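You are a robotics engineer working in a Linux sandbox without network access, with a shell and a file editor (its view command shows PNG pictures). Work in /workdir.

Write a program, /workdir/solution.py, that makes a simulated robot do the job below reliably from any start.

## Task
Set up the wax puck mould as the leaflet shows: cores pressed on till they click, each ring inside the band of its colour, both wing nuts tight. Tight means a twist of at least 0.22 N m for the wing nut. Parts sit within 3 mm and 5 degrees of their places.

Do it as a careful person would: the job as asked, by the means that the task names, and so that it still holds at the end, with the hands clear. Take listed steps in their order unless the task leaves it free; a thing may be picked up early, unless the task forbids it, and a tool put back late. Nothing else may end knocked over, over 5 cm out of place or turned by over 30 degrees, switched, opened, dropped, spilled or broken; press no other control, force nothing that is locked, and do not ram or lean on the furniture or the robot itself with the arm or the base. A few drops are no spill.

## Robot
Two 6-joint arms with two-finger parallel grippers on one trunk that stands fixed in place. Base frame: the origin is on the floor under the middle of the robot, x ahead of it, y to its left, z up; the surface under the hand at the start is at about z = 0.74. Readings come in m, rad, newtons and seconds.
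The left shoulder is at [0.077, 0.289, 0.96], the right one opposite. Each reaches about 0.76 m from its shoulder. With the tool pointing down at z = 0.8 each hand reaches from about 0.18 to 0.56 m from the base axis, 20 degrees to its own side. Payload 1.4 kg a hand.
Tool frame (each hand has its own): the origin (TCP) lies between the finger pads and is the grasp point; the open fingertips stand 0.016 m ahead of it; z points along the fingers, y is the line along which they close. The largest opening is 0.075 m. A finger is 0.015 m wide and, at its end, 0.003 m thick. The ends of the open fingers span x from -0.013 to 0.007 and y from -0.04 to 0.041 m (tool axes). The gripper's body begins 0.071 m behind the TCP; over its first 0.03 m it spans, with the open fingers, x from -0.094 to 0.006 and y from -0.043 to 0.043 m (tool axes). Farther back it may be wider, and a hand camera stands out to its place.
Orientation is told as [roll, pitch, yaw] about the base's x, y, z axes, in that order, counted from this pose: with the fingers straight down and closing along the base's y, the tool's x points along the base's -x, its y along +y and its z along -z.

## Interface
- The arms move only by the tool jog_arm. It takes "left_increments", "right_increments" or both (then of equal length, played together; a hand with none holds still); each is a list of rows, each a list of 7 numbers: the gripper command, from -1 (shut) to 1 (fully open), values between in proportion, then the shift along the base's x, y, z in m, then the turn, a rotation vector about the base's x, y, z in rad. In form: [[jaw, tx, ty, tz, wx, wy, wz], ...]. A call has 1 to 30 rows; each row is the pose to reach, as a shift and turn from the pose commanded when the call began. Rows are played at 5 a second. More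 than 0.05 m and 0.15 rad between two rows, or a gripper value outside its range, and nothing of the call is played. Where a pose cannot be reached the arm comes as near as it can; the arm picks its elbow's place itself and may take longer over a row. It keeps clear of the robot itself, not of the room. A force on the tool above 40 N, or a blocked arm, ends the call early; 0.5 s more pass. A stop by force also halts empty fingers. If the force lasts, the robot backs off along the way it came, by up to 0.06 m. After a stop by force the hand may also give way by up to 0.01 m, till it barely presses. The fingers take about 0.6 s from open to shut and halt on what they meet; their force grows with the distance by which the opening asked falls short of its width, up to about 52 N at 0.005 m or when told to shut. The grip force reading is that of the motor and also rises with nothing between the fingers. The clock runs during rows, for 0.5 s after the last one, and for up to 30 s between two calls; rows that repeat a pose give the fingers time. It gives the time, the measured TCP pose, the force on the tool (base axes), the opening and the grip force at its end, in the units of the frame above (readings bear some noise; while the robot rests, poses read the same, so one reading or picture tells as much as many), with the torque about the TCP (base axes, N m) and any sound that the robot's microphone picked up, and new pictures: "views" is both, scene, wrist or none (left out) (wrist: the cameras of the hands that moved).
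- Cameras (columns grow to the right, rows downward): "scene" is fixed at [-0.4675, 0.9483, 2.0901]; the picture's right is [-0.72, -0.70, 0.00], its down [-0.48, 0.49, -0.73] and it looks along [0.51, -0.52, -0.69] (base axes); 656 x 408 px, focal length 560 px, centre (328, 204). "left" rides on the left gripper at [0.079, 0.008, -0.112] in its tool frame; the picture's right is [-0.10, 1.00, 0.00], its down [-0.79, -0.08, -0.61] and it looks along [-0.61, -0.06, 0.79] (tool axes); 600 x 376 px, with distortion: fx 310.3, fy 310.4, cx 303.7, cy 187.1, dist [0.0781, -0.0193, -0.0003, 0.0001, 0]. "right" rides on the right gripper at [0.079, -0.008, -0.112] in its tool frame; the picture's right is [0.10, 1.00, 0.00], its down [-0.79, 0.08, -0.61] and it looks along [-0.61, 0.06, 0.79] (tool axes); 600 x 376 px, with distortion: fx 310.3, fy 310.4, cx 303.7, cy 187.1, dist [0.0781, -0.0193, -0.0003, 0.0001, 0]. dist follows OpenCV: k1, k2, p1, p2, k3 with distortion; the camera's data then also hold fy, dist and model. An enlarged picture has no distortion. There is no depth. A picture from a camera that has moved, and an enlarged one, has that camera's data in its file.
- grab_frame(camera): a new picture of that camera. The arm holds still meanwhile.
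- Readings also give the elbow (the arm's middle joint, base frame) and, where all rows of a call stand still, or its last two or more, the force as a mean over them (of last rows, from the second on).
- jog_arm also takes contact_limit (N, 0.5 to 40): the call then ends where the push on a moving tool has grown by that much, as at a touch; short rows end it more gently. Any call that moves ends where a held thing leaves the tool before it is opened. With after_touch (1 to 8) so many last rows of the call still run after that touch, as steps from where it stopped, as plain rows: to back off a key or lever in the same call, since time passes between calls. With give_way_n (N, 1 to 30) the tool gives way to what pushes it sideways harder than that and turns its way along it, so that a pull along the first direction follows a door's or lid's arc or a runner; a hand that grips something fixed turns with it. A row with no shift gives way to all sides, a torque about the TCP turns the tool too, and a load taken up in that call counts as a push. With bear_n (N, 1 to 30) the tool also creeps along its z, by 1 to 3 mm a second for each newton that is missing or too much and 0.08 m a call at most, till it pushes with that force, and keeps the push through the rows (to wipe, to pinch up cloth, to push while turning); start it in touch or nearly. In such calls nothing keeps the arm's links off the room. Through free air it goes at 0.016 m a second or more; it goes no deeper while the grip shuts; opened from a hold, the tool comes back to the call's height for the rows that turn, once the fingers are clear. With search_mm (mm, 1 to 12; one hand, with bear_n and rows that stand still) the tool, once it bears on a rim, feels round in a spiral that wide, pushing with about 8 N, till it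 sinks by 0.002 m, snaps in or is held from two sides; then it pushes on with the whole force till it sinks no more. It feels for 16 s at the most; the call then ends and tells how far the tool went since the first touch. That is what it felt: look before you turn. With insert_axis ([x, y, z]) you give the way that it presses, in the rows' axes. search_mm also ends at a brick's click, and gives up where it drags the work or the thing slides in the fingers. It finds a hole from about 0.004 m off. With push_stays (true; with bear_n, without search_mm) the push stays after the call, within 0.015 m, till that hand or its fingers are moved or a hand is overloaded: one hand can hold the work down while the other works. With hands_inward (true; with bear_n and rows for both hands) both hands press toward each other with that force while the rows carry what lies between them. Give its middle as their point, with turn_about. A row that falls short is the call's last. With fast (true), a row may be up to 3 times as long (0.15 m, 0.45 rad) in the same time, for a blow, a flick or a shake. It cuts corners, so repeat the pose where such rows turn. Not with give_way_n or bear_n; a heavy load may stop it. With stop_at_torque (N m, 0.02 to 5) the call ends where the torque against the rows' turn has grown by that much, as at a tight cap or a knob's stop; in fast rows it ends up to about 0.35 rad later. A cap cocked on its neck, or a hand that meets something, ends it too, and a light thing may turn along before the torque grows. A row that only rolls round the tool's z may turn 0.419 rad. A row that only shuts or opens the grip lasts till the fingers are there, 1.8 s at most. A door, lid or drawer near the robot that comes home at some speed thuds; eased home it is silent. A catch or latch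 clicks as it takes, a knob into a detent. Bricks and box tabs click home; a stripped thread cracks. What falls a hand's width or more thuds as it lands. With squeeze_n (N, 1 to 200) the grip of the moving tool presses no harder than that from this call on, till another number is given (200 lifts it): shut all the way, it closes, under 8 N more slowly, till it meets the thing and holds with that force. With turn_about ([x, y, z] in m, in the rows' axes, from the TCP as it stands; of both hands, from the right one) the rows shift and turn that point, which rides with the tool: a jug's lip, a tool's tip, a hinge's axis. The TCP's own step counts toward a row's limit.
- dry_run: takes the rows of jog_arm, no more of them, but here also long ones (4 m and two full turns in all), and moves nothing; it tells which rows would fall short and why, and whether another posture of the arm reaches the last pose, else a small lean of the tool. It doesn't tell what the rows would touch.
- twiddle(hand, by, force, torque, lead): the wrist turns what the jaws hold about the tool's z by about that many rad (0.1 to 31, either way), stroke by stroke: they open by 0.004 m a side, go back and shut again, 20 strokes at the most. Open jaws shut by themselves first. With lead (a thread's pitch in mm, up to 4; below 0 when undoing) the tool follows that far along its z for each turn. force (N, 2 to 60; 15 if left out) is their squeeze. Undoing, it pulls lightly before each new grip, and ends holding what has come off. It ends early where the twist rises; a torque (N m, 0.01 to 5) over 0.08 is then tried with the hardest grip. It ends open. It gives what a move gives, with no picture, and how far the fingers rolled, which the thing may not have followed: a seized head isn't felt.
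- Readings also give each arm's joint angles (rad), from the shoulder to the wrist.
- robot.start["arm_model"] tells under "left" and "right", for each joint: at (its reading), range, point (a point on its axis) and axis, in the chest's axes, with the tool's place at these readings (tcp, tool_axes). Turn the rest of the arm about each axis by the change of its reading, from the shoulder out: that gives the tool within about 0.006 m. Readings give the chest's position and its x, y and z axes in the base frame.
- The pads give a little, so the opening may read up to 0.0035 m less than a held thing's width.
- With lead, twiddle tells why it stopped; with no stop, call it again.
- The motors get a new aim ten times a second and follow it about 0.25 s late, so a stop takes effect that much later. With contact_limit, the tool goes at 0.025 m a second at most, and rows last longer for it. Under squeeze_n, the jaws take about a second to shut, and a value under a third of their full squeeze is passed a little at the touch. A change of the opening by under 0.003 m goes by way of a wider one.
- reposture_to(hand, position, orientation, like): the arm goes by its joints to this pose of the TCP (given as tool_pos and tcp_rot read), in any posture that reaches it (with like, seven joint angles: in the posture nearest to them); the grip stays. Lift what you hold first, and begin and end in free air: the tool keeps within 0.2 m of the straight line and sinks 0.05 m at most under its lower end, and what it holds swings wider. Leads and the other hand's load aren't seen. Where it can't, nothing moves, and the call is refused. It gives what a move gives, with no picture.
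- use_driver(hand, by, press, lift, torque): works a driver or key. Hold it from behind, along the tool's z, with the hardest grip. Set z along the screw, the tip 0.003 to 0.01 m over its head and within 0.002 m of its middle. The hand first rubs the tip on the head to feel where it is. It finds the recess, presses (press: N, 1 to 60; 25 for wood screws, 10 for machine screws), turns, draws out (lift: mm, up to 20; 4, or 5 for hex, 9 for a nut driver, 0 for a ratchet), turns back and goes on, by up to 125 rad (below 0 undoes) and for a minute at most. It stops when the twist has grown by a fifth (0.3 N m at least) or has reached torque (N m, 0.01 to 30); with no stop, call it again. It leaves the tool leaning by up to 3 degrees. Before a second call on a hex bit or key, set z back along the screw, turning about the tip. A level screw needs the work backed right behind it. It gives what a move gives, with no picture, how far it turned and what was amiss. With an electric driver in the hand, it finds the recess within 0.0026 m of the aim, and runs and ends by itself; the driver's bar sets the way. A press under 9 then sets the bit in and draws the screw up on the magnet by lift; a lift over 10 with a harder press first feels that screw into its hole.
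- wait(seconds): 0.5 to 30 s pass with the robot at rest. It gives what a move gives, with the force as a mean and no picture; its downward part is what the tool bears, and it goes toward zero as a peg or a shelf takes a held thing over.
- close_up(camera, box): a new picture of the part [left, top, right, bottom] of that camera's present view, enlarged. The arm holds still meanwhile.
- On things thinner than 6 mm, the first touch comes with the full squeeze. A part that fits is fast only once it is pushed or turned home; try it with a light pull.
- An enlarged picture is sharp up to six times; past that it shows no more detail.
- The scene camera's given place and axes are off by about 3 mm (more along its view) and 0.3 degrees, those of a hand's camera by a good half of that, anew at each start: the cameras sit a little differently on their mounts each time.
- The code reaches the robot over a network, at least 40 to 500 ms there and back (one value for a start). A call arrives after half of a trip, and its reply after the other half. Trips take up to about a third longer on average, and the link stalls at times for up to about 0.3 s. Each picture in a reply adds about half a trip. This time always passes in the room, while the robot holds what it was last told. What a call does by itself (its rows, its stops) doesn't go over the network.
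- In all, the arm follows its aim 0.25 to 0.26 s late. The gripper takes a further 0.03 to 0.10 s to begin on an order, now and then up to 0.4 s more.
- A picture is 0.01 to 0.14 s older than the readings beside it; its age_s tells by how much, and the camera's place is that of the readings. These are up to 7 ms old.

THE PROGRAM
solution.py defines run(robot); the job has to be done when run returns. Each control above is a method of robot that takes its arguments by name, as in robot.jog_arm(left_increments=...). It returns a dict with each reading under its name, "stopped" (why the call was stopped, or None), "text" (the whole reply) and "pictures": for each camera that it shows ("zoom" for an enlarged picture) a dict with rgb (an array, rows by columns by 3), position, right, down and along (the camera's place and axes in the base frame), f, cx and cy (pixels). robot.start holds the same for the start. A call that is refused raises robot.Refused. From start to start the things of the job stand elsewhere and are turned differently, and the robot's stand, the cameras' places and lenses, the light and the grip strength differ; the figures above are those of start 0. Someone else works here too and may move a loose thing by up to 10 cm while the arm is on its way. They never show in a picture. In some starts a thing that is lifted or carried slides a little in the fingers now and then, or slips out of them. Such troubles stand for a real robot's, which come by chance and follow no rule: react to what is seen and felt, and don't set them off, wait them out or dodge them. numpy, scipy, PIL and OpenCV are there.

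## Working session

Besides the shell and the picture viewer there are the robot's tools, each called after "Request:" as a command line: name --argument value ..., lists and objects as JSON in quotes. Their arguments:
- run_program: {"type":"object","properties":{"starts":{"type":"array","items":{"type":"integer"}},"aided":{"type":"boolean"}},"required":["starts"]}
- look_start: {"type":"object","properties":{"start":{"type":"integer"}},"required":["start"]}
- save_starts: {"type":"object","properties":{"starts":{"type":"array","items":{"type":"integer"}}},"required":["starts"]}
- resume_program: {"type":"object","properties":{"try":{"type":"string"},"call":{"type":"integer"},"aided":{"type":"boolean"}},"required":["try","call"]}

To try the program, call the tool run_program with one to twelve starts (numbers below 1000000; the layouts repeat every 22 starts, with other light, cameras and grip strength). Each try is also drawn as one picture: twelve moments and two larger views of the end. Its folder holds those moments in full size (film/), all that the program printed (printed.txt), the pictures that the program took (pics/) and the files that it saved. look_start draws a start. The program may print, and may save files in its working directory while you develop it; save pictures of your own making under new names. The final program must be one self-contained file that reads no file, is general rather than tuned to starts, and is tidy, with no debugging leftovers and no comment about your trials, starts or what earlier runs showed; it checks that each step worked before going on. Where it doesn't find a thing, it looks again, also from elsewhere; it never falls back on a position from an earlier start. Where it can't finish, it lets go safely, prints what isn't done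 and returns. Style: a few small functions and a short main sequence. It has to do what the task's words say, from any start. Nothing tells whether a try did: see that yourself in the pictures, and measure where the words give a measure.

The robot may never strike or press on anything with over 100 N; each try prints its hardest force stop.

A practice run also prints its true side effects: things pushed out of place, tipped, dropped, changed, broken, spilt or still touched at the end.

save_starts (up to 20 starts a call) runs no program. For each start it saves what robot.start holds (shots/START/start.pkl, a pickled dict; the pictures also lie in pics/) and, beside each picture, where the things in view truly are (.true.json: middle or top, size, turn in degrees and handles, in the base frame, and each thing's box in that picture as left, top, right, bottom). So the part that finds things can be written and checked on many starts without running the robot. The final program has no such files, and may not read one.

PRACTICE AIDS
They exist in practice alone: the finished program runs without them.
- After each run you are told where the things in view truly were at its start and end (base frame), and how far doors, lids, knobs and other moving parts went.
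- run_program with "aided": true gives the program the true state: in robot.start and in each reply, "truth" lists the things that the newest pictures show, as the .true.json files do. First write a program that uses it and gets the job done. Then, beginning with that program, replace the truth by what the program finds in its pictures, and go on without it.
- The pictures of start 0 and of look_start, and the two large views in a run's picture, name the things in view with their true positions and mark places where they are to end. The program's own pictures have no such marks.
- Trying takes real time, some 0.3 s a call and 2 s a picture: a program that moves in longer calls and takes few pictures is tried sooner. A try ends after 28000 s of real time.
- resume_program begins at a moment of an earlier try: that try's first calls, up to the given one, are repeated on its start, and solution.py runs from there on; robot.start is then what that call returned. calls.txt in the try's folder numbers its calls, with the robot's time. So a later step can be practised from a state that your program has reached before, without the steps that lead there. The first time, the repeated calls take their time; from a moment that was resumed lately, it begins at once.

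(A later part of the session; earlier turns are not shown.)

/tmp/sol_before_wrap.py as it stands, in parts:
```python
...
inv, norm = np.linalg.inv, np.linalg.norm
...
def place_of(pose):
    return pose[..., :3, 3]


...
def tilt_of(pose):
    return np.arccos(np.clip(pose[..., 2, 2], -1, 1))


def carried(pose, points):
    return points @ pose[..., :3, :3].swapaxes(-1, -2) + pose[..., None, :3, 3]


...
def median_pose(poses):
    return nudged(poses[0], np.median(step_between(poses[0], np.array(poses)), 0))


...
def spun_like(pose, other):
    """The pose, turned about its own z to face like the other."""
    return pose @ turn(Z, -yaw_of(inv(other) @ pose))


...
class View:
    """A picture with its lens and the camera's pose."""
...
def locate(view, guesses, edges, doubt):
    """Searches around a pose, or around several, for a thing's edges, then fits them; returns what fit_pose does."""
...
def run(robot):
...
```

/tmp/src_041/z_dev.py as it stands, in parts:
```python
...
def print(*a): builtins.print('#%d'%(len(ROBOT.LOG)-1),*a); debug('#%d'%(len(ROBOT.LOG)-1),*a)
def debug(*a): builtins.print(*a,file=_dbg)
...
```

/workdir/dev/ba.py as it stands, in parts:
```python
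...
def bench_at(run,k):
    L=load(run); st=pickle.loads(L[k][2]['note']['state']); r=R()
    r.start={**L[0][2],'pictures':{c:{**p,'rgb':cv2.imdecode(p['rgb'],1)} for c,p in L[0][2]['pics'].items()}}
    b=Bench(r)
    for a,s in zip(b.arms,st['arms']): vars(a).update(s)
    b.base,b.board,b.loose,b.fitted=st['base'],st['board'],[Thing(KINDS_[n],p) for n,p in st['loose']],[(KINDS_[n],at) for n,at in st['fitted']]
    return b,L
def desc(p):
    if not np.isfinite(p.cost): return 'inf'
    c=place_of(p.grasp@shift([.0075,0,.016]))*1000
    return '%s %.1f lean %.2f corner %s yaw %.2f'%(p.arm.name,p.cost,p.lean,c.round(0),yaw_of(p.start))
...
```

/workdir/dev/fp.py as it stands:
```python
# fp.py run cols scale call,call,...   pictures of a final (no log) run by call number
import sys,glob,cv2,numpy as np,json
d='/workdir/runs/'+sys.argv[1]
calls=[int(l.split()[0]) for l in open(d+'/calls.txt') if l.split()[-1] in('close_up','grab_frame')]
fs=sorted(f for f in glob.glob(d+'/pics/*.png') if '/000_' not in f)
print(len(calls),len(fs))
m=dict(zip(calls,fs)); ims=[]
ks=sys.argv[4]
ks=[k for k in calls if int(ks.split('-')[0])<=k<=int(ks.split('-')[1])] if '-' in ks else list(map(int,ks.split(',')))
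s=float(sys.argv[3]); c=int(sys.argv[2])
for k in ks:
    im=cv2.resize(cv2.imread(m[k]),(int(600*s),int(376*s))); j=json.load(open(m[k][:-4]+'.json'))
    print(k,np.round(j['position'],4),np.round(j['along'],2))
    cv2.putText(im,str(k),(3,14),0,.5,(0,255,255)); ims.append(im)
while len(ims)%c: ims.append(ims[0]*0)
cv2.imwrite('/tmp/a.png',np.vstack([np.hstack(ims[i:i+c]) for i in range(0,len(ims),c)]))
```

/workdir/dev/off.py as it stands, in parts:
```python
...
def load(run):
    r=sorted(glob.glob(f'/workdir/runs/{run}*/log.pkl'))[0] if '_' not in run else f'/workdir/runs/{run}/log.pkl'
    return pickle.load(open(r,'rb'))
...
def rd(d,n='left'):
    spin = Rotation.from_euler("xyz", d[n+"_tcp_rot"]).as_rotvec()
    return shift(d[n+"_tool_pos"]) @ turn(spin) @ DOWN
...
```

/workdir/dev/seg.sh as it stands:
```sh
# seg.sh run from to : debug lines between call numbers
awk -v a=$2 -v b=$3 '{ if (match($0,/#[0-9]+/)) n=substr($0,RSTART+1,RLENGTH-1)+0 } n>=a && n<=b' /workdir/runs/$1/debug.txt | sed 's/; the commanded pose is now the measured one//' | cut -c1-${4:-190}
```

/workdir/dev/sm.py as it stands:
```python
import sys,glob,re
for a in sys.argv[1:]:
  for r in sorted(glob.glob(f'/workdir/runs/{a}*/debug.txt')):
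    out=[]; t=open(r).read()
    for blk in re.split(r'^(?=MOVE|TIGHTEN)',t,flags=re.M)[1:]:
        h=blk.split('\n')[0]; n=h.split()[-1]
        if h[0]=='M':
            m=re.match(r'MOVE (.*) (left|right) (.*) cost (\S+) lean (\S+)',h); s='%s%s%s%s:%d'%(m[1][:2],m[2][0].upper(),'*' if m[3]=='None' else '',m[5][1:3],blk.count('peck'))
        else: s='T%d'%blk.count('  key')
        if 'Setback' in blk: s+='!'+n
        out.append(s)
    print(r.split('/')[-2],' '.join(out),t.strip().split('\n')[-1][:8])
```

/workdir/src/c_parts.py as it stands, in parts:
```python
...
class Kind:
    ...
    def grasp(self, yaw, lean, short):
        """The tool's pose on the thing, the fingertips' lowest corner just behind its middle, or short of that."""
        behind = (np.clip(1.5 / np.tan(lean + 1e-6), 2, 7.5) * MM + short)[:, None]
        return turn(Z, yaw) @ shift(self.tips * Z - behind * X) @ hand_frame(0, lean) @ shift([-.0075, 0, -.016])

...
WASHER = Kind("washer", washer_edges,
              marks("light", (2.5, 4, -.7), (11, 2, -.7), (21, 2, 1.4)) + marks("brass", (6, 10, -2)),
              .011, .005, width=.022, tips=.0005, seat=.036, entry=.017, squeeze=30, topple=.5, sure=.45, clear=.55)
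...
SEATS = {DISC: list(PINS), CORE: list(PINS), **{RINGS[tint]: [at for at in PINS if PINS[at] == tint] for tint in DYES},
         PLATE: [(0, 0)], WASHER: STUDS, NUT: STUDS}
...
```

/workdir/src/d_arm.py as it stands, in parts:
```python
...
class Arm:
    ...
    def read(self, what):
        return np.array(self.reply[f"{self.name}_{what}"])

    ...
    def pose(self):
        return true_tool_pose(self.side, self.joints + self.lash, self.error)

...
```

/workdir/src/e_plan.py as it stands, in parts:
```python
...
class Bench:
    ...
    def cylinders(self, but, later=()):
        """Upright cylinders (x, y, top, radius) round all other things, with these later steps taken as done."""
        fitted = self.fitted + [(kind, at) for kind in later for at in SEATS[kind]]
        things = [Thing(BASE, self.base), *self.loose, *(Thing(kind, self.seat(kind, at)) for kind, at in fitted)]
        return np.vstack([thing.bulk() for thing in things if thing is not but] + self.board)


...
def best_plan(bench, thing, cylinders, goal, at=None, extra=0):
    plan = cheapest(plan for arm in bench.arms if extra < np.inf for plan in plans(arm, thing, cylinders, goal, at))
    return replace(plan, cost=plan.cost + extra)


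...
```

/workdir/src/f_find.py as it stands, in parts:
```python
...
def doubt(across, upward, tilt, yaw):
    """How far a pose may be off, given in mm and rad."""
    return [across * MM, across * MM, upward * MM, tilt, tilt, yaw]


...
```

View /tmp/a.png

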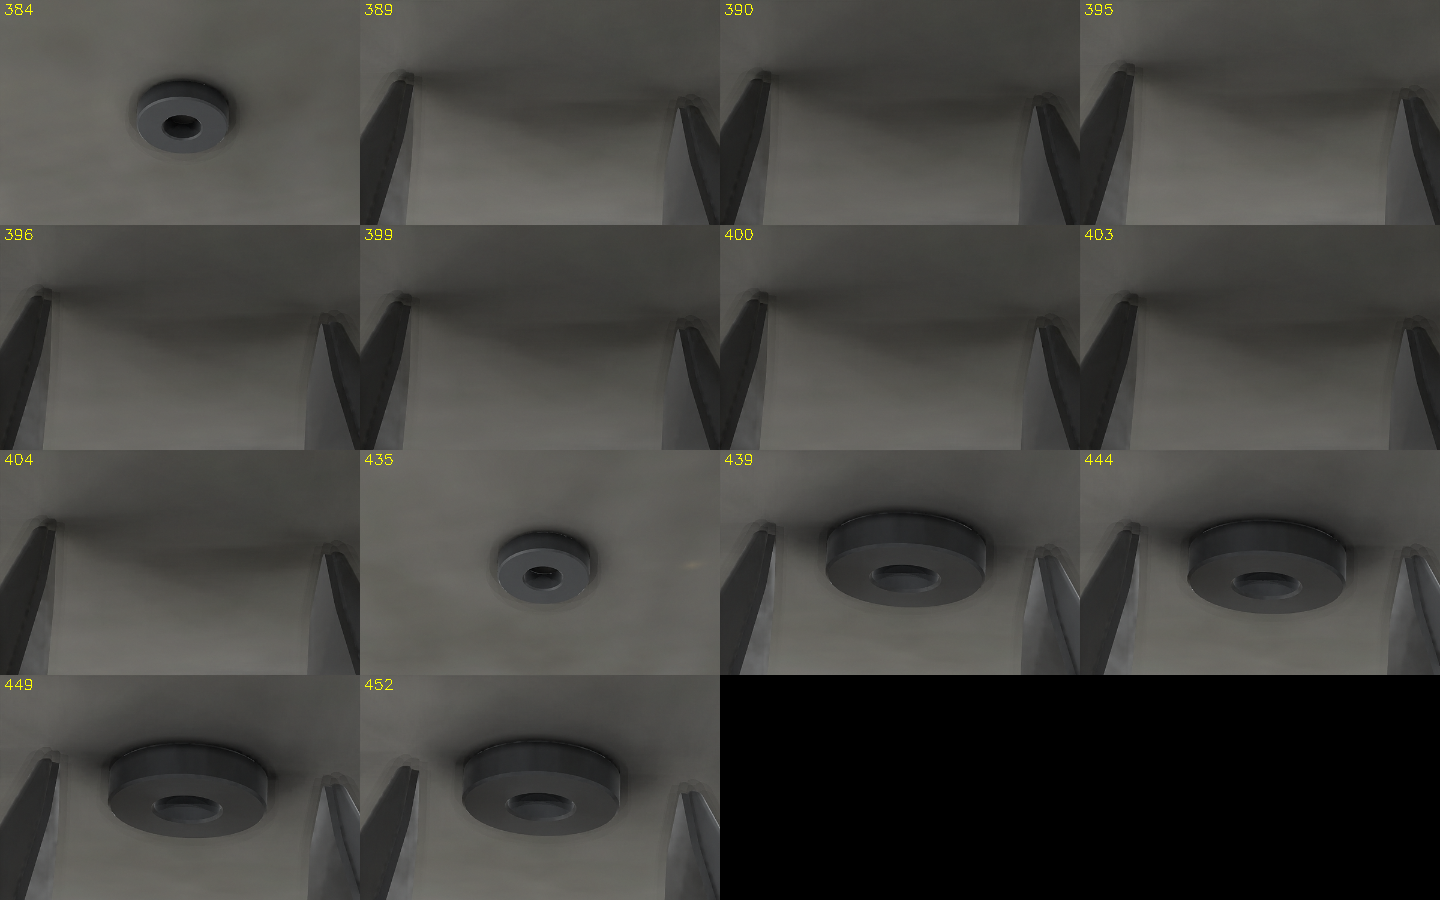

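```bash
cd /workdir/dev; cat off.py | head -30; cat > gm.py <<'E'
import re,glob,sys,collections,numpy as np
rows=[]
for d in sorted(sum((glob.glob(f'../runs/{r}_*') for r in sys.argv[1:]),[])):
    try: L=open(d+'/debug.txt').read().split('\n')
    except: continue
    idx=[i for i,l in enumerate(L) if l.startswith(('MOVE','TIGHTEN'))]+[len(L)]
    for a,b in zip(idx,idx[1:]):
        if not L[a].startswith('MOVE'): continue
        m=re.match(r'MOVE (.*?) (left|right).*lean (\S+).*#(\d+)',L[a]); ms=[];sh=[]
        for i in range(a,b):
            if 'grasp miss' in L[i]:
                ms.append(np.array(L[i].split('[')[1].rstrip(']').split(),float))
                mm=re.search(r'see .*? (\d\.\d\d)',L[i-1]); sh.append(float(mm[1]) if mm else -1)
        if ms: rows.append((d[8:],m[4],m[1],float(m[3]),ms,sh,[l for l in L[a:b] if 'Setback' in l]))
print(len(rows))
for k in sorted({r[2] for r in rows}):
    R=[r for r in rows if r[2]==k]; M=np.array([r[4][0] for r in R])
    print(k,sorted(collections.Counter(len(r[4]) for r in R).items()),'first',np.median(M,0).round(1),M.std(0).round(1),'share pct',np.percentile([s for r in R for s in r[5]],[0,1,5,50]).round(2))
for r in rows:
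    if len(r[4])>3 or min(r[5])<.35 or any('not in the hand' in s for s in r[6]): print(*r[:4],' '.join(str(m.round(1)) for m in r[4]),r[5],[s[14:44] for s in r[6]])
E
python3 gm.py 034 035 036 037 038 039 040
```

```text
# offline helpers: from off import *
import glob,sys
for _f in sorted(glob.glob('/workdir/src/[a-y]_*.py')): exec(compile(open(_f).read(),_f,'exec'))
import pickle,time
from vis0 import show
np.set_printoptions(precision=2,suppress=True,linewidth=200)
def load(run):
    r=sorted(glob.glob(f'/workdir/runs/{run}*/log.pkl'))[0] if '_' not in run else f'/workdir/runs/{run}/log.pkl'
    return pickle.load(open(r,'rb'))
def view_of(d):
    p=dict(list(d['pics'].values())[0])
    if p['rgb'].ndim<3: p['rgb']=cv2.imdecode(p['rgb'],1)
    v=View(p); v.note=d.get('note',{})
    if 'pose' in v.note: v.pose=v.note['pose']
    return v
def rect(v,T,w,h,res):
    g=grid(-np.arange(-h/2,h/2,res),np.arange(-w/2,w/2,res),[0])[:,[1,0,2]]
    return sample(v.rgb,v.pixels(carried(T,g)),0).reshape(len(np.arange(-h/2,h/2,res)),-1,3).copy()
def overlay(v,pose,outline,im=None,col=(255,0,255)):
    im=v.rgb.copy() if im is None else im
    for q in v.pixels(carried(pose,outline[:,:3])): cv2.circle(im,(int(q[0]*16),int(q[1]*16)),14,col,-1,cv2.LINE_8,4)
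    return im
def rd(d,n='left'):
    spin = Rotation.from_euler("xyz", d[n+"_tcp_rot"]).as_rotvec()
    return shift(d[n+"_tool_pos"]) @ turn(spin) @ DOWN
def raw(d):
    p=dict(list(d['pics'].values())[0])
    if p['rgb'].ndim<3: p['rgb']=cv2.imdecode(p['rgb'],1)
    return View(p)
KINDS_={k.name:k for k in [*SEATS,BASE]}
957
clamp plate [(1, 49), (2, 5), (3, 2)] first [ 0.1 -0.2  0.4] [1.  1.  1.4] share pct [0.51 0.52 0.54 0.64]
core [(1, 166), (2, 44), (3, 15), (4, 1)] first [ 0.6  0.1 -0.4] [1.3 0.8 1.4] share pct [0.48 0.59 0.8  0.94]
disc [(1, 178), (2, 34), (3, 12)] first [-0.2  0.1  0.1] [1.  0.9 1.2] share pct [0.89 0.9  0.93 0.97]
orange ring [(1, 96), (2, 8), (3, 6), (4, 1)] first [-0.   0.2  0.4] [0.9 0.9 1.8] share pct [0.3  0.75 0.79 0.94]
teal ring [(1, 90), (2, 13), (3, 5)] first [-0.1  0.1  0.2] [1.  0.9 1.3] share pct [0.7  0.71 0.75 0.94]
washer [(1, 83), (2, 5), (3, 11), (4, 12)] first [ 0.8 -0.2  0.8] [1.4 1.  0.6] share pct [0.68 0.69 0.71 0.82]
wing nut [(1, 66), (2, 21), (3, 22), (4, 12)] first [0.1 0.  1. ] [1.8 1.4 1.2] share pct [0.51 0.54 0.6  0.72]
035_start42 439 wing nut 0.77 [ 0.3 -0.3  2.8] [-0.3 -0.5  2.6] [ 0.5 -0.8  1.3] [0.83, 0.82, 0.79] ['the wing nut is not in the han']
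035_start42 492 wing nut 0.77 [ 2.8 -0.6  2.5] [ 0.8 -0.6  2.1] [-0.2  0.1 -2.5] [0.63, 0.72, 0.71] ['the wing nut is not in the han']
036_start99 125 disc 0.91 [-0.3  1.3  1.1] [0.9] ['the disc is not in the hand']
037_start121 444 wing nut 0.84 [ 4.2 -2.4  1.2] [2.8 0.5 1.1] [3.4 0.1 1.2] [ 1.7 -2.3  1.2] [0.57, 0.63, 0.58, 0.6] []
037_start30 261 orange ring 0.84 [1.6 0.3 3.7] [2.1 0.7 3.5] [1.7 0.4 3.8] [ 2.8 -0.8  3.8] [0.86, 0.88, 0.89, 0.9] []
037_start30 478 wing nut 0.77 [ 3.5 -1.4  1.3] [ 1.8 -3.3 -0.6] [ 1.6 -2.5  1.1] [ 1.5 -1.7  1.4] [0.69, 0.63, 0.63, 0.79] []
037_start67 294 orange ring 0.91 [-0.2  0.4  0.5] [0.3] ['the orange ring is not in the ']
038_start225 304 teal ring 0.91 [0.1 1.2 1.7] [0.78] ['the teal ring is not in the ha', 'a part or its place is out of ']
038_start225 477 washer 0.35 [ 2.1 -2.2  0.9] [ 2.4 -0.7  0.8] [ 3.3 -0.7  0.8] [ 2.9 -0.4  0.7] [0.7, 0.73, 0.7, 0.71] []
038_start226 391 washer 0.63 [2.  0.7 1.4] [ 4.6 -0.1  1.5] [3.3 0.6 1.1] [3.  0.5 0.6] [0.8, 0.86, 0.83, 0.83] []
038_start226 446 wing nut 0.7 [ 2.5 -0.8  1.2] [3.  0.4 1.3] [ 4.1 -3.   1.3] [3.4 0.4 1.4] [0.74, 0.66, 0.7, 0.71] []
038_start235 452 wing nut 0.49 [ 3.  -0.3  0.9] [2.7 0.3 0.9] [3.3 0.2 0.8] [ 0.  -0.1  1. ] [0.75, 0.75, 0.79, 0.74] []
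038_start237 548 wing nut 0.49 [ 1.8 -0.9  0.9] [ 2.2 -2.1 -0.8] [ 2.  -2.6  0.6] [ 3.3 -0.2  0.8] [0.74, 0.71, 0.69, 0.76] []
038_start238 391 washer 0.35 [4.6 1.4 0.2] [ 2.2 -0.2  0.1] [ 2.2 -0.3 -1.1] [ 2.9  1.1 -0.2] [0.85, 0.83, 0.84, 0.87] []
038_start239 468 wing nut 0.63 [3.1 0.1 1.6] [4.5 0.2 1.2] [3.5 0.9 1.5] [2.5 0.5 0.6] [0.78, 0.77, 0.74, 0.79] []
039_start222 228 core 0.42 [ 1.8 -0.4  1.4] [ 2.4  1.6 -0.3] [3.1 2.2 2.4] [ 0.   0.1 -1.6] [0.92, 0.93, 0.91, 0.93] []
039_start228 535 wing nut 0.77 [ 3.  -0.3  1.1] [ 2.4 -1.2  0.9] [ 2.4 -2.8  0.8] [ 1.6 -3.7  0.1] [0.7, 0.69, 0.71, 0.73] []
039_start231 420 washer 0.7 [2.5 0.1 1.7] [ 3.9 -0.7  1.6] [4.6 1.  1.4] [ 3.4 -2.   1.7] [0.86, 0.9, 0.87, 0.89] []
039_start231 481 wing nut 0.77 [-0.1  1.1  2.2] [4.2 1.5 2.1] [4.3 1.6 2. ] [4.4 2.  1.3] [0.6, 0.67, 0.62, 0.67] []
039_start232 80 washer 0.7 [-3.7 -0.4  1.3] [2.6 0.7 1.2] [ 2.3 -1.2  1.2] [ 1.9 -0.7  1.1] [0.89, 0.91, 0.91, 0.88] []
039_start232 461 washer 0.28 [ 1.9  0.3 -0.1] [ 1.5 -1.  -0.8] [ 2.2 -0.6 -0.2] [ 0.5 -0.1 -0.8] [0.86, 0.88, 0.87, 0.87] []
039_start232 518 wing nut 0.28 [2.1 0.5 0.6] [2.4 1.8 0.1] [ 2.2 -0.  -1.2] [1.5 0.2 0.5] [0.72, 0.74, 0.72, 0.73] []
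039_start247 436 washer 0.42 [ 2.  -0.1  1.1] [3.9 1.5 1. ] [3.  0.9 1. ] [2.7 2.  1. ] [0.86, 0.87, 0.88, 0.87] []
040_start243 461 wing nut 0.77 [-2.8  0.3  1.4] [1.  4.7 0.8] [1.1 3.  1.6] [1.4 3.5 1.7] [0.65, 0.6, 0.6, 0.62] []
040_start251 452 washer 0.49 [ 2.2 -2.2  1.1] [ 1.9 -2.   1.1] [ 2.1 -1.2  1.1] [ 3.3 -1.3  1. ] [0.79, 0.75, 0.77, 0.76] []
040_start253 376 washer 0.77 [ 1.5 -0.3  1.7] [ 2.9 -0.9  1.7] [ 4.8 -0.2  1.7] [4.6 0.6 1.6] [0.91, 0.91, 0.91, 0.9] []
040_start253 411 washer 0.7 [ 3.9 -0.2  1.4] [3.2 0.9 1.3] [3.7 0.3 1.3] [4.2 0.1 1.3] [0.84, 0.84, 0.86, 0.86] []
040_start257 407 washer 0.35 [ 2.1 -0.5  1. ] [ 3.8 -0.4  0.8] [ 2.7 -0.4  0.8] [4.1 0.3 1. ] [0.83, 0.85, 0.81, 0.81] []
040_start257 468 wing nut 0.49 [ 3.1 -1.7  0.7] [4.  0.9 0.2] [ 3.2 -1.1  0.6] [ 3.7 -0.  -0.3] [0.77, 0.79, 0.77, 0.76] []
040_start259 511 wing nut 0.49 [ 5.  -3.5  1.2] [ 2.7 -1.9  1.3] [ 2.3 -2.5  0.2] [ 2.  -2.9  0.5] [0.78, 0.77, 0.75, 0.75] ['the wing nut does not go on']
040_start263 380 washer 0.77 [-5.5 -1.   1.6] [ 2.7 -1.3  1.4] [ 1.8 -0.9  1.5] [ 1.8 -0.9  1.5] [0.9, 0.88, 0.88, 0.86] []
```

```bash
cd /workdir/dev; cat > /tmp/q5.py <<'E'
import sys; sys.path.insert(0,'/workdir/dev')
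from off import *
import json
d='/workdir/runs/041_start270'
calls=[int(l.split()[0]) for l in open(d+'/calls.txt') if l.split()[-1] in('close_up','grab_frame')]
fs=sorted(f for f in glob.glob(d+'/pics/*.png') if '/000_' not in f); m=dict(zip(calls,fs))
def V(f):
    j=json.load(open(f[:-4]+'.json')); j['rgb']=cv2.imread(f)[...,::-1]; j.setdefault('f',j.get('fx')); return View(j)
v0=V(d+'/pics/000_right.png')
R=np.array([[.1,1,0],[-.79,.08,-.61],[-.61,.06,.79]]).T
L=load('040_start242'); m0=inv(rd(L[0][2],'right'))@View({**L[0][2]['pics']['right'],'rgb':np.zeros((376,600,3))}).pose
ms=[]
for f in fs[:12]:
    if 'right' in f:
        v=V(f); ms.append(inv(locate(v,v.pose@inv(m0),finger_edges,doubt(2,2,.002,.002))[0])@v.pose)
mount=median_pose(ms)
g=WASHER.grasp(0,np.array([.63]),0)[0]
for k in 439,444,449,452:
    v=V(m[k]); tool=v.pose@inv(mount); guess=tool@inv(g)
    r=locate(v,guess,washer_edges,doubt(3,3,.05,.03))[0]; s,sh,_=locate(v,r,washer_edges,doubt(1,2,.05,.03))
    held=inv(tool)@s; print(k,sh,np.pi-tilt_of(held))
    w=spun_like(s,guess); print('   corner in washer frame',carried(inv(w)@tool,np.array([[.0075,0,.016]]))*1000, Rotation.from_matrix((inv(guess)@w)[:3,:3]).as_rotvec())
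E
python3 /tmp/q5.py; cat ../runs/041_start269/printed.txt; python3 - <<'E'
import numpy as np
L=[l.split() for l in open('/workdir/runs/041_start269/calls.txt')]
print(''.join({'jog_arm':'j','close_up':'c','grab_frame':'G'}[l[-1]]+('[%s]'%l[0] if int(l[0])%50==0 else '') for l in L))
E
```

```text
439 0.7763157894736842 0.6207459680677134
   corner in washer frame [[-4.35 -0.11 -0.91]] [-0.02 -0.01 -0.  ]
444 0.8237885462555066 0.616725947350544
   corner in washer frame [[-7.04  0.28 -0.84]] [-0.02 -0.01 -0.  ]
449 0.8304347826086956 0.6168257213817423
   corner in washer frame [[-6.37  0.23 -0.43]] [-0.01 -0.01 -0.  ]
452 0.8017241379310345 0.6170729126699057
   corner in washer frame [[-5.93  0.97  0.75]] [-0.02 -0.01 -0.  ]
Setback: the wing nut is not where it was
Setback: stopped in row 5 (left hand): the arm was blocked (hand on something outside); the commanded pose is now the measured one
Setback: the teal ring is not in the hand
The mould is set up.
jjjGjGjGjGjGjGjjGjGjGjGjGjGjjccjccjccjccjjccjccjcc[50]jccjjccjjccjccjccjccjjccjccjccjccjjcjjjcjcjjcGjjcG[100]jjjjjGcjcjjjjjcjjjjcjjjjjjcjjjjcjcjjcGjjjjjjGcjcjj[150]jjjjcjcjjcGjjjjjjGcjcjjjjjcjjjjjjcjcjjcGjjjjjjGcjc[200]jjjjjjjjcjcjjcGjjjjjGcjjcjjjcjjjjcjcjjcGjjjjjGcjcj[250]jjcjjjjjcjcjjcGjjcGjjjcGjjjjGcjcjjjcjcjjcGjjjjjGcj[300]jcjjjcjcjjcGjjcGjjjjjGcjcjjjjjjjjcjcjjcGjjcGjjjjjj[350]Gcjcjjjjjjjjjccjccjccjccjjccjccjccjccjjcjjjjjcjjjj[400]ccjccjccjccjjccjccjccjccjjcjjjjjcjcjjcGjjjjjjGcjjc[450]jjjcjjjjjjcjcjcjjcGjjcGjjjjjjGcjjGjGjjjjjjjjGjGjjG[500]jjjjjjGjjcjjjcjjjjcjjcjjjjcjcjjcGcjjjjjjGcjjcjjjjj[550]cjjjcjjjcjjcjcjjcGcjjjjjjGcjcjjjcjjjjcjjjjjcjjjcjc[600]jjcGcjjjjjjjGcjcjjjcjjjcjjjjcjjjjjcjcjjcGcjjcGjjjj[650]jjGcjjGcjcjjjjjcjjjjjjcjjjjjjcjjjjjjcjjjjjcjjjjjcj[700]jjjjcjjjjjjcjjjjjjcjjjjjjcjjjjjcjjjjjjcjjjjcjcjjjj[750]jjjjjjjjjjjjjcjjjjcjcjjjjjjjjjjjjGcjcjjjjjcjjjjjjc[800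]jjjjjcjjjjjcjjjjjcjjjjjcjjjjjjcjjjjjcjjjjjcjjjjjcj[850]jjjjcjjjjjcjjjjcjcjjjjjjjjjjjjjGccjcjjjjjjjjjjjjj
```

```bash
python3 /workdir/dev/fp.py 041_start269 4 0.6 351,352,354,390,396,427,433,435
```

```text
278 278
351 [0.3956 0.1152 0.9026] [ 0.7  -0.45 -0.56]
352 [0.3953 0.1149 0.9023] [ 0.7  -0.45 -0.56]
354 [0.5628 0.1011 0.8284] [ 0.89 -0.46 -0.01]
390 [0.6004 0.1584 0.8121] [ 0.6  -0.79  0.09]
396 [0.5968 0.159  0.7742] [ 0.61 -0.79  0.07]
427 [ 0.5831 -0.0781  0.8202] [0.81 0.57 0.1 ]
433 [ 0.5833 -0.0765  0.7768] [0.82 0.57 0.09]
435 [ 0.5824 -0.0771  0.7722] [0.81 0.57 0.1 ]
```

View /tmp/a.png

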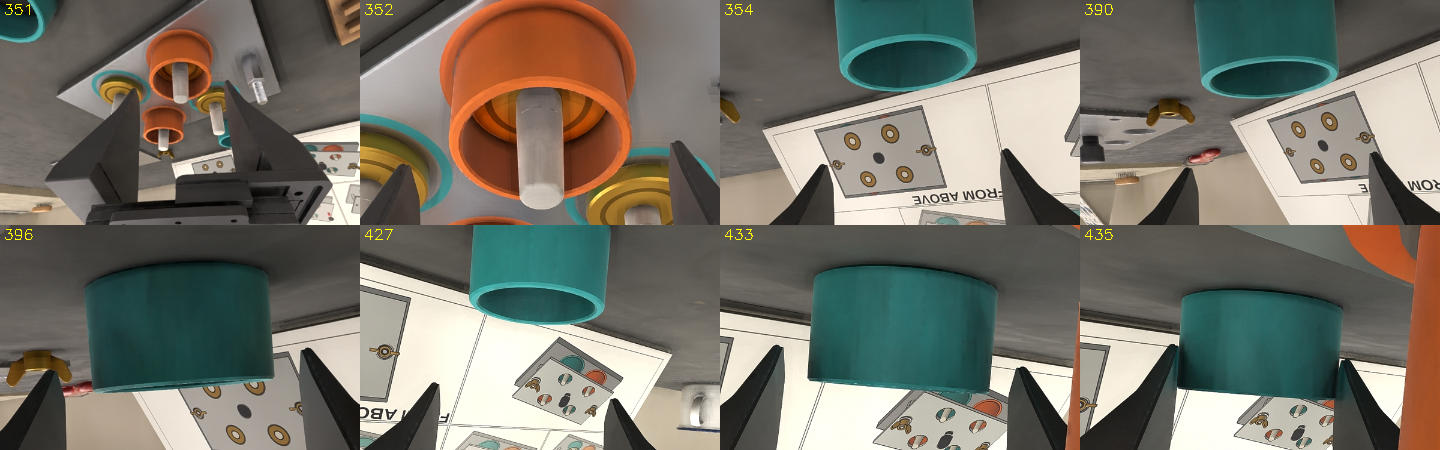

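```bash
cd /workdir/dev; cat ba.py; ls -d ../runs/03[3-9]* ../runs/040* | sed 's/.*runs.//' | awk -F_start '{printf "%s(%d) ", $0, $2%22}'; echo; python3 sm.py 038 039 | grep -E "start(225|247)"
```

```text
import sys; sys.path.insert(0,'/workdir/dev')
from off import *
import off
off.debug=lambda *a:0
class R: pass
def bench_at(run,k):
    L=load(run); st=pickle.loads(L[k][2]['note']['state']); r=R()
    r.start={**L[0][2],'pictures':{c:{**p,'rgb':cv2.imdecode(p['rgb'],1)} for c,p in L[0][2]['pics'].items()}}
    b=Bench(r)
    for a,s in zip(b.arms,st['arms']): vars(a).update(s)
    b.base,b.board,b.loose,b.fitted=st['base'],st['board'],[Thing(KINDS_[n],p) for n,p in st['loose']],[(KINDS_[n],at) for n,at in st['fitted']]
    return b,L
def desc(p):
    if not np.isfinite(p.cost): return 'inf'
    c=place_of(p.grasp@shift([.0075,0,.016]))*1000
    return '%s %.1f lean %.2f corner %s yaw %.2f'%(p.arm.name,p.cost,p.lean,c.round(0),yaw_of(p.start))
if __name__=='__main__':
    b,L=bench_at('038_start225',304)
    t=[t for t in b.loose if t.kind.name=='teal ring' and t.pose[0,3]>.6][0]
    for at in b.free_seats(t.kind):
        print(at,[desc(p) for a in b.arms for p in plans(a,t,b.cylinders(t),b.seat(t.kind,at),at)])
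    print('self',[desc(p) for a in b.arms for p in plans(a,t,b.cylinders(t),t.pose,None)])
    b.fitted=[]
    print('self0',[desc(p) for a in b.arms for p in plans(a,t,b.cylinders(t),t.pose,None)])
    for k in range(307,315):
        d=L[k][2]
        if 'left_tool_pos' in d: print(k,d['left_tool_pos'],d['left_tcp_rot'],d['left_finger_gap'],d['left_wrist_force'])
033_start22(0) 033_start27(5) 033_start32(10) 033_start33(11) 033_start35(13) 033_start36(14) 033_start37(15) 033_start39(17) 033_start40(18) 033_start42(20) 034_start0(0) 034_start13(13) 034_start14(14) 034_start18(18) 034_start3(3) 034_start4(4) 034_start7(7) 034_start9(9) 035_start13(13) 035_start32(10) 035_start33(11) 035_start36(14) 035_start4(4) 035_start42(20) 035_start55(11) 035_start7(7) 036_start23(1) 036_start24(2) 036_start25(3) 036_start26(4) 036_start28(6) 036_start45(1) 036_start64(20) 036_start77(11) 036_start99(11) 037_start121(11) 037_start143(11) 037_start29(7) 037_start30(8) 037_start31(9) 037_start34(12) 037_start38(16) 037_start67(1) 037_start89(1) 038_start220(0) 038_start225(5) 038_start226(6) 038_start230(10) 038_start233(13) 038_start234(14) 038_start235(15) 038_start237(17) 038_start238(18) 038_start239(19) 038_start241(21) 039_start221(1) 039_start222(2) 039_start223(3) 039_start224(4) 039_start227(7) 039_start228(8) 039_start229(9) 039_start231(11) 039_start232(12) 039_start236(16) 039_start240(20) 039_start247(5) 040_start242(0) 040_start243(1) 040_start244(2) 040_start251(9) 040_start253(11) 040_start257(15) 040_start259(17) 040_start263(21) 
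038_start225 wiR*.8:0 diL.7:2 diL.5:1 diL.4:1 diL.3:1 coL.7:0 coR*.8:0 coR.7:3 coR.5:1 coR.4:1 coR.2:1 orL.7:1 orL.3:3 teL.9:0!#304 teR.9:1 teL.5:2 clR.7:11 waL.4:1 waR.3:1 wiL.4:3 wiR.3:5 T14 T13 T0 cpu 226 
039_start247 wiR*.7:0 diL.7:1 diL.5:2 diL.4:1 diL.3:1 coL.7:1 coR.5:1 coR.4:2 coR.3:2 orL.7:4 orL.3:1 teL.9:3 teL.5:1 clR.7:0!#370 clR.7:2 waL.4:1 waR.3:0!#475 waR.3:1 wiL.4:6 wiR.3:3 T14 T13 T0 cpu 141 
```

```bash
cd /workdir/dev; grep -h "^MOVE" ../runs/039_start247/debug.txt | cut -c1-110; cat > /tmp/q6.py <<'E'
import sys; sys.path.insert(0,'/workdir/dev')
from ba import *
import re
from multiprocessing import Pool
def f(run):
    k=int(re.search(r'^MOVE.*#(\d+)',open(f'../runs/{run}/debug.txt').read(),re.M)[1])
    b,L=bench_at(run,k); out=[]
    for t in b.loose:
        later = list(SEATS)[:list(SEATS).index(t.kind)]
        now, then = (best_plan(b, t, b.cylinders(t, steps), t.pose) for steps in ((), later))
        if then.cost>3.5: out.append(f'   {t.kind.name} {place_of(t.pose)} now {desc(now)} | then {desc(then)}')
    return '%s (%d)\n'%(run,int(run.split('start')[1])%22)+'\n'.join(out) if out else ''
runs=[r.split('/')[-1] for r in sorted(glob.glob('../runs/03[89]_*'))]
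with Pool(4) as p: print('\n'.join(x for x in p.map(f,runs) if x))
E
nproc; time python3 /tmp/q6.py
```

```text
MOVE wing nut right None cost 3.3 lean 0.77 [ 0.685 -0.081  0.737] #54
MOVE disc left (-0.041, -0.04) cost 2.0 lean 0.70 [0.512 0.396 0.76 ] #76
MOVE disc left (0.041, -0.04) cost 1.4 lean 0.56 [0.522 0.33  0.759] #98
MOVE disc left (-0.041, 0.04) cost 1.0 lean 0.49 [0.536 0.265 0.758] #121
MOVE disc left (0.041, 0.04) cost 0.6 lean 0.35 [0.546 0.2   0.757] #141
MOVE core left (0.041, -0.04) cost 1.4 lean 0.70 [ 0.329 -0.255  0.741] #161
MOVE core right (-0.041, -0.04) cost 0.9 lean 0.56 [ 0.512 -0.422  0.74 ] #192
MOVE core right (0.041, 0.04) cost 0.7 lean 0.49 [ 0.559 -0.446  0.741] #217
MOVE core right (-0.041, 0.04) cost 0.4 lean 0.35 [ 0.49  -0.299  0.741] #244
MOVE orange ring left (-0.041, -0.04) cost 2.0 lean 0.70 [0.678 0.288 0.742] #269
MOVE orange ring left (0.041, 0.04) cost 0.6 lean 0.35 [0.373 0.205 0.74 ] #294
MOVE teal ring left (-0.041, 0.04) cost 10.9 lean 0.91 [0.693 0.018 0.737] #314
MOVE teal ring left (0.041, -0.04) cost 1.1 lean 0.56 [ 0.386 -0.032  0.737] #339
MOVE clamp plate right (0, 0) cost 1.6 lean 0.70 [ 0.678 -0.302  0.74 ] #370
MOVE clamp plate right (0, 0) cost 2.5 lean 0.70 [ 0.681 -0.301  0.74 ] #411
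MOVE washer left (0.098, 0) cost 0.6 lean 0.42 [ 0.239 -0.174  0.738] #436
MOVE washer right (-0.098, 0) cost 0.5 lean 0.35 [ 0.306 -0.037  0.737] #475
MOVE washer right (-0.098, 0) cost 0.6 lean 0.35 [ 0.247 -0.003  0.738] #506
MOVE wing nut left (0.098, 0) cost 1.1 lean 0.42 [0.331 0.025 0.738] #527
MOVE wing nut right (-0.098, 0) cost 1.0 lean 0.35 [ 0.365 -0.373  0.739] #564
2
038_start220 (0)
   core [ 0.68 -0.12  0.74] now right 3.6 lean 0.84 corner [-2.  0. 14.] yaw 0.63 | then right 3.6 lean 0.84 corner [-2.  0. 14.] yaw 0.63
038_start225 (5)
   teal ring [0.69 0.02 0.74] now left 12.8 lean 0.91 corner [-8.  0. 20.] yaw -0.25 | then left 14.7 lean 0.91 corner [-8.  0. 20.] yaw -0.64
   wing nut [ 0.69 -0.08  0.74] now right 4.8 lean 0.84 corner [-2.  0.  1.] yaw 0.63 | then right 39.3 lean 0.77 corner [-4.  0.  1.] yaw 0.63
038_start230 (10)
   washer [ 0.6  -0.08  0.74] now right 1.6 lean 0.56 corner [-2.  0.  1.] yaw -0.01 | then left 6.5 lean 0.84 corner [-2.  0.  1.] yaw -1.18
038_start233 (13)
   washer [ 0.62 -0.05  0.74] now right 2.1 lean 0.63 corner [-2.  0.  1.] yaw 0.30 | then right 20.4 lean 0.70 corner [-2.  0.  1.] yaw 1.18
038_start234 (14)
   orange ring [0.67 0.07 0.74] now left 3.0 lean 0.77 corner [-2.  0. 11.] yaw -0.11 | then left 3.9 lean 0.77 corner [-2.  0. 20.] yaw -0.21
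038_start239 (19)
   core [ 0.66 -0.04  0.74] now right 3.4 lean 0.77 corner [-2.  0. 14.] yaw 0.79 | then right 3.6 lean 0.77 corner [-2.  0. 14.] yaw 0.49
   teal ring [ 0.72 -0.2   0.74] now right 4.7 lean 0.84 corner [-2.  0. 20.] yaw 0.32 | then right 6.1 lean 0.84 corner [-2.  0. 20.] yaw 0.61
038_start241 (21)
   washer [ 0.67 -0.09  0.74] now right 3.3 lean 0.70 corner [-2.  0.  1.] yaw 0.49 | then right 3.6 lean 0.77 corner [-2.  0.  1.] yaw 0.78
039_start221 (1)
   wing nut [ 0.73 -0.18  0.74] now right 45.2 lean 0.91 corner [ 1. -1.  1.] yaw 1.72 | then right 45.2 lean 0.91 corner [ 1. -1.  1.] yaw 1.72
039_start228 (8)
   orange ring [0.67 0.   0.74] now right 5.7 lean 0.84 corner [-2.  0. 20.] yaw 0.69 | then right 6.0 lean 0.84 corner [-2.  0. 20.] yaw 0.69
039_start231 (11)
   teal ring [0.71 0.21 0.74] now left 3.9 lean 0.77 corner [-2.  0. 20.] yaw -0.10 | then left 3.9 lean 0.77 corner [-2.  0. 20.] yaw -0.10
039_start232 (12)
   washer [ 0.66 -0.15  0.74] now right 3.5 lean 0.63 corner [-2.  0.  1.] yaw 0.78 | then right 29.8 lean 0.63 corner [-2.  0.  1.] yaw 0.78
039_start236 (16)
   core [ 0.7  -0.11  0.74] now right 3.5 lean 0.84 corner [-2.  0. 14.] yaw 0.45 | then right 3.5 lean 0.84 corner [-2.  0. 14.] yaw 0.45
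   orange ring [ 0.67 -0.02  0.74] now right 5.0 lean 0.84 corner [-2.  0. 20.] yaw 0.65 | then right 6.4 lean 0.84 corner [-2.  0. 20.] yaw 0.75
039_start240 (20)
   wing nut [ 0.66 -0.18  0.74] now right 3.4 lean 0.70 corner [0. 1. 1.] yaw -1.12 | then right 5.3 lean 0.77 corner [ 1. -1.  1.] yaw 2.02
039_start247 (5)
   teal ring [0.69 0.02 0.74] now left 14.8 lean 0.91 corner [-8.  0. 20.] yaw -0.25 | then left 15.7 lean 0.91 corner [-8.  0. 20.] yaw -0.65
   wing nut [ 0.68 -0.08  0.74] now right 4.5 lean 0.84 corner [-2.  0.  1.] yaw 0.64 | then right 41.2 lean 0.77 corner [-2.  0.  1.] yaw 0.64
real	0m59.779s
user	1m57.114s
sys	0m1.351s
```

```bash
cd /workdir/dev; python3 ba.py; sh seg.sh 038_start225 304 400 | head -40 | cut -c1-150; sh seg.sh 039_start247 314 339 | head -20| cut -c1-150; python3 - <<'E'
from off import *
L=load('039_start247')
for k in range(315,330):
    d=L[k][2]
    if 'left_tool_pos' in d: print(k,d['left_tool_pos'],d['left_tcp_rot'],d['left_finger_gap'],d['left_wrist_force'])
E
```

```text
(0.041, -0.04) ['left 12.3 lean 0.91 corner [-8.  0. 20.] yaw -0.64', 'right 22.3 lean 0.91 corner [-13.   0.  20.] yaw 0.54']
(-0.041, 0.04) ['left 11.5 lean 0.91 corner [-8.  0. 20.] yaw -0.64', 'right 20.6 lean 0.91 corner [-13.   0.  20.] yaw 0.54']
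self ['left 16.2 lean 0.91 corner [-13.   0.  20.] yaw -0.74', 'right 112.4 lean 0.98 corner [-13.   0.  20.] yaw 0.73']
self0 ['left 14.6 lean 0.91 corner [-8.  0. 20.] yaw -0.25', 'right 111.9 lean 0.98 corner [-13.   0.  20.] yaw 0.54']
307 [0.6815, 0.0465, 0.7995] [-0.117, -0.908, -0.627] 0.0703 [0.9, -1.1, 0.6]
308 [0.6804, 0.044, 0.7786] [-0.115, -0.901, -0.635] 0.0703 [-0.7, 0.8, -0.1]
309 [0.6799, 0.0432, 0.7779] [-0.117, -0.901, -0.635] 0.0703 [-1.1, 0.1, 1.1]
310 [0.6797, 0.0424, 0.7745] [-0.11, -0.892, -0.642] 0.0703 [-1.5, 0.5, 0.7]
312 [0.68, 0.0425, 0.7718] [-0.105, -0.893, -0.648] 0.0 [-0.4, 0.6, 0.2]
313 [0.6799, 0.0424, 0.7719] [-0.105, -0.893, -0.648] 0.0278 [0.3, 0.9, -0.1]
314 [0.2129, 0.4766, 0.9936] [-0.056, -0.072, 0.854] 0.0278 [0.6, 1.0, -0.1]
  #304 see orange ring 0.82 [-1.   0.5  0.5  3.7  1.3 -0.4]
  seated [ 0.449  0.568 -0.321] 0.002
MOVE teal ring left (-0.041, 0.04) cost 11.6 lean 0.91 [0.694 0.019 0.738] #304
  #306 see teal ring 0.79 [ 0.1  2.1  4.6  0.8 -3.5 -0.9]
  #311 see teal ring 0.78 [ 0.7  0.6  0.6  4.9 -1.4  0.3]
  grasp miss [0.146 1.169 1.685]
#312 Setback: the teal ring is not in the hand
teal ring [(0.79, [0.721, -0.005, 0.738]), (0.74, [0.388, -0.03, 0.738])]
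clamp plate [(0.45, [0.68, -0.299, 0.741])]
washer [(0.57, [0.304, -0.033, 0.737]), (0.55, [0.241, -0.172, 0.735])]
wing nut [(0.64, [0.305, 0.067, 0.736]), (0.62, [0.369, -0.37, 0.739])]
#340 Setback: a part or its place is out of reach
teal ring [(0.66, [0.72, -0.008, 0.739]), (0.58, [0.388, -0.034, 0.738])]
clamp plate [(0.42, [0.681, -0.302, 0.74])]
washer [(0.52, [0.24, -0.175, 0.739]), (0.44, [0.304, -0.044, 0.74])]
wing nut [(0.64, [0.306, 0.07, 0.737]), (0.59, [0.369, -0.372, 0.739])]
MOVE teal ring right (-0.041, 0.04) cost 66.6 lean 0.98 [ 0.72  -0.008  0.739] #366
  #368 see teal ring 0.88 [ 1.2  4.7  4.1 -2.8 -2.6  0.2]
  #376 see teal ring 0.70 [ -0.3   2.    0.1   5.4 -16.8   1.8]
  grasp miss [ 0.479  2.42  -2.776]
  #378 see teal ring 0.75 [ -0.1  -0.7   0.3  11.9 -16.9   0.7]
  #381 see teal ring 0.74 [-0.2  0.5 -0.7 -3.5 -0.5 -1. ]
  #382 see mould 0.70 [-4.9  2.1  0.6 -4.4  8.   6.7]
  peck 0 [-0.8 -0.   0. ] [-3.3 -0.1 -7.5]
  pressed [-0.163 -0.463 -0.416 -6.804  1.835 -5.563]
  #389 see mould 0.62 [-1.1 -0.3  0.8 -1.1  1.1 -2. ]
  #390 see teal ring 0.77 [-0.1  1.2 -0.   2.5 -5.   0.6]
  seated [ 1.343 -1.097 -0.923] 0.007
MOVE teal ring left (0.041, -0.04) cost 1.2 lean 0.56 [ 0.388 -0.034  0.738] #390
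  #393 see teal ring 0.83 [-2.2  6.1  2.6 -4.3  5.5  1.8]
  #399 see teal ring 0.97 [ 0.   0.5  0.2 -4.4  5.6 -6.6]
  grasp miss [0.654 0.816 1.266]
  #314 see orange ring 0.87 [-0.5 -0.5  0.2 -0.9 -2.7 -0.1]
  seated [-0.256  0.344 -0.296] 0.004
MOVE teal ring left (-0.041, 0.04) cost 10.9 lean 0.91 [0.693 0.018 0.737] #314
  #316 see teal ring 0.98 [-0.1  3.2  5.1  0.5 -0.9  0.9]
  #320 see teal ring 0.90 [ 0.4  0.8  0.1  3.7  1.7 -1.1]
  grasp miss [0.922 0.397 0.898]
  #322 see teal ring 0.79 [0.4 0.2 2.2 4.  2.  0.1]
  #325 see teal ring 0.75 [-0.8 -0.2 -0.2  2.   0.9 -1.1]
  #326 see mould 0.65 [-2.1 -0.6  0.1 -3.1  0.8  2. ]
  peck 0 [-0.8 -0.2  0. ] [ 1.2 -1.3 -0.6]
  #330 see teal ring 0.47 [-0.1  1.4  0.1  9.7  0.1  0. ]
  #331 see mould 0.69 [ 0.5  1.6 -0.2  0.9  1.1 -0.7]
  peck 1 [-0.8 -0.2  0. ] [ 0.8 -2.3 -0.2]
  peck 2 [-0.8 -0.2  0. ] [-0.9 -0.1 -4.7]
  pressed [  0.623  -2.607   0.201  -7.6   -10.489  -7.249]
  #338 see mould 0.73 [-0.2 -1.   0.5 -0.4 -0.8  0.5]
  #339 see teal ring 0.55 [-0.6 -0.2  0.4  0.1  0.1  0.3]
  seated [ 0.828  0.444 -0.082] 0.001
MOVE teal ring left (0.041, -0.04) cost 1.1 lean 0.56 [ 0.386 -0.032  0.737] #339
315 [0.6872, 0.0386, 0.8219] [-0.105, -0.916, -0.543] 0.0697 [1.1, 0.6, 1.0]
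317 [0.684, 0.0412, 0.7979] [-0.114, -0.897, -0.543] 0.0697 [3.1, -0.8, -0.8]
318 [0.6841, 0.0408, 0.7784] [-0.114, -0.895, -0.543] 0.0697 [0.6, -0.8, -0.1]
319 [0.6834, 0.0408, 0.7751] [-0.103, -0.895, -0.552] 0.0697 [0.4, 0.4, 0.1]
321 [0.6833, 0.0408, 0.7732] [-0.107, -0.899, -0.543] 0.0545 [1.0, -0.3, 0.5]
323 [0.6811, 0.042, 0.7979] [-0.107, -0.89, -0.543] 0.0545 [0.8, -0.1, -0.4]
324 [0.5053, -0.022, 0.8208] [-0.11, -0.941, -1.271] 0.0545 [1.2, -0.1, -0.2]
327 [0.5001, -0.0199, 0.8018] [-0.127, -0.926, -1.262] 0.0545 [-0.2, -0.1, -0.1]
328 [0.5005, -0.0228, 0.7978] [-0.117, -0.948, -1.274] 0.0545 [-1.4, 0.4, 2.1]
```

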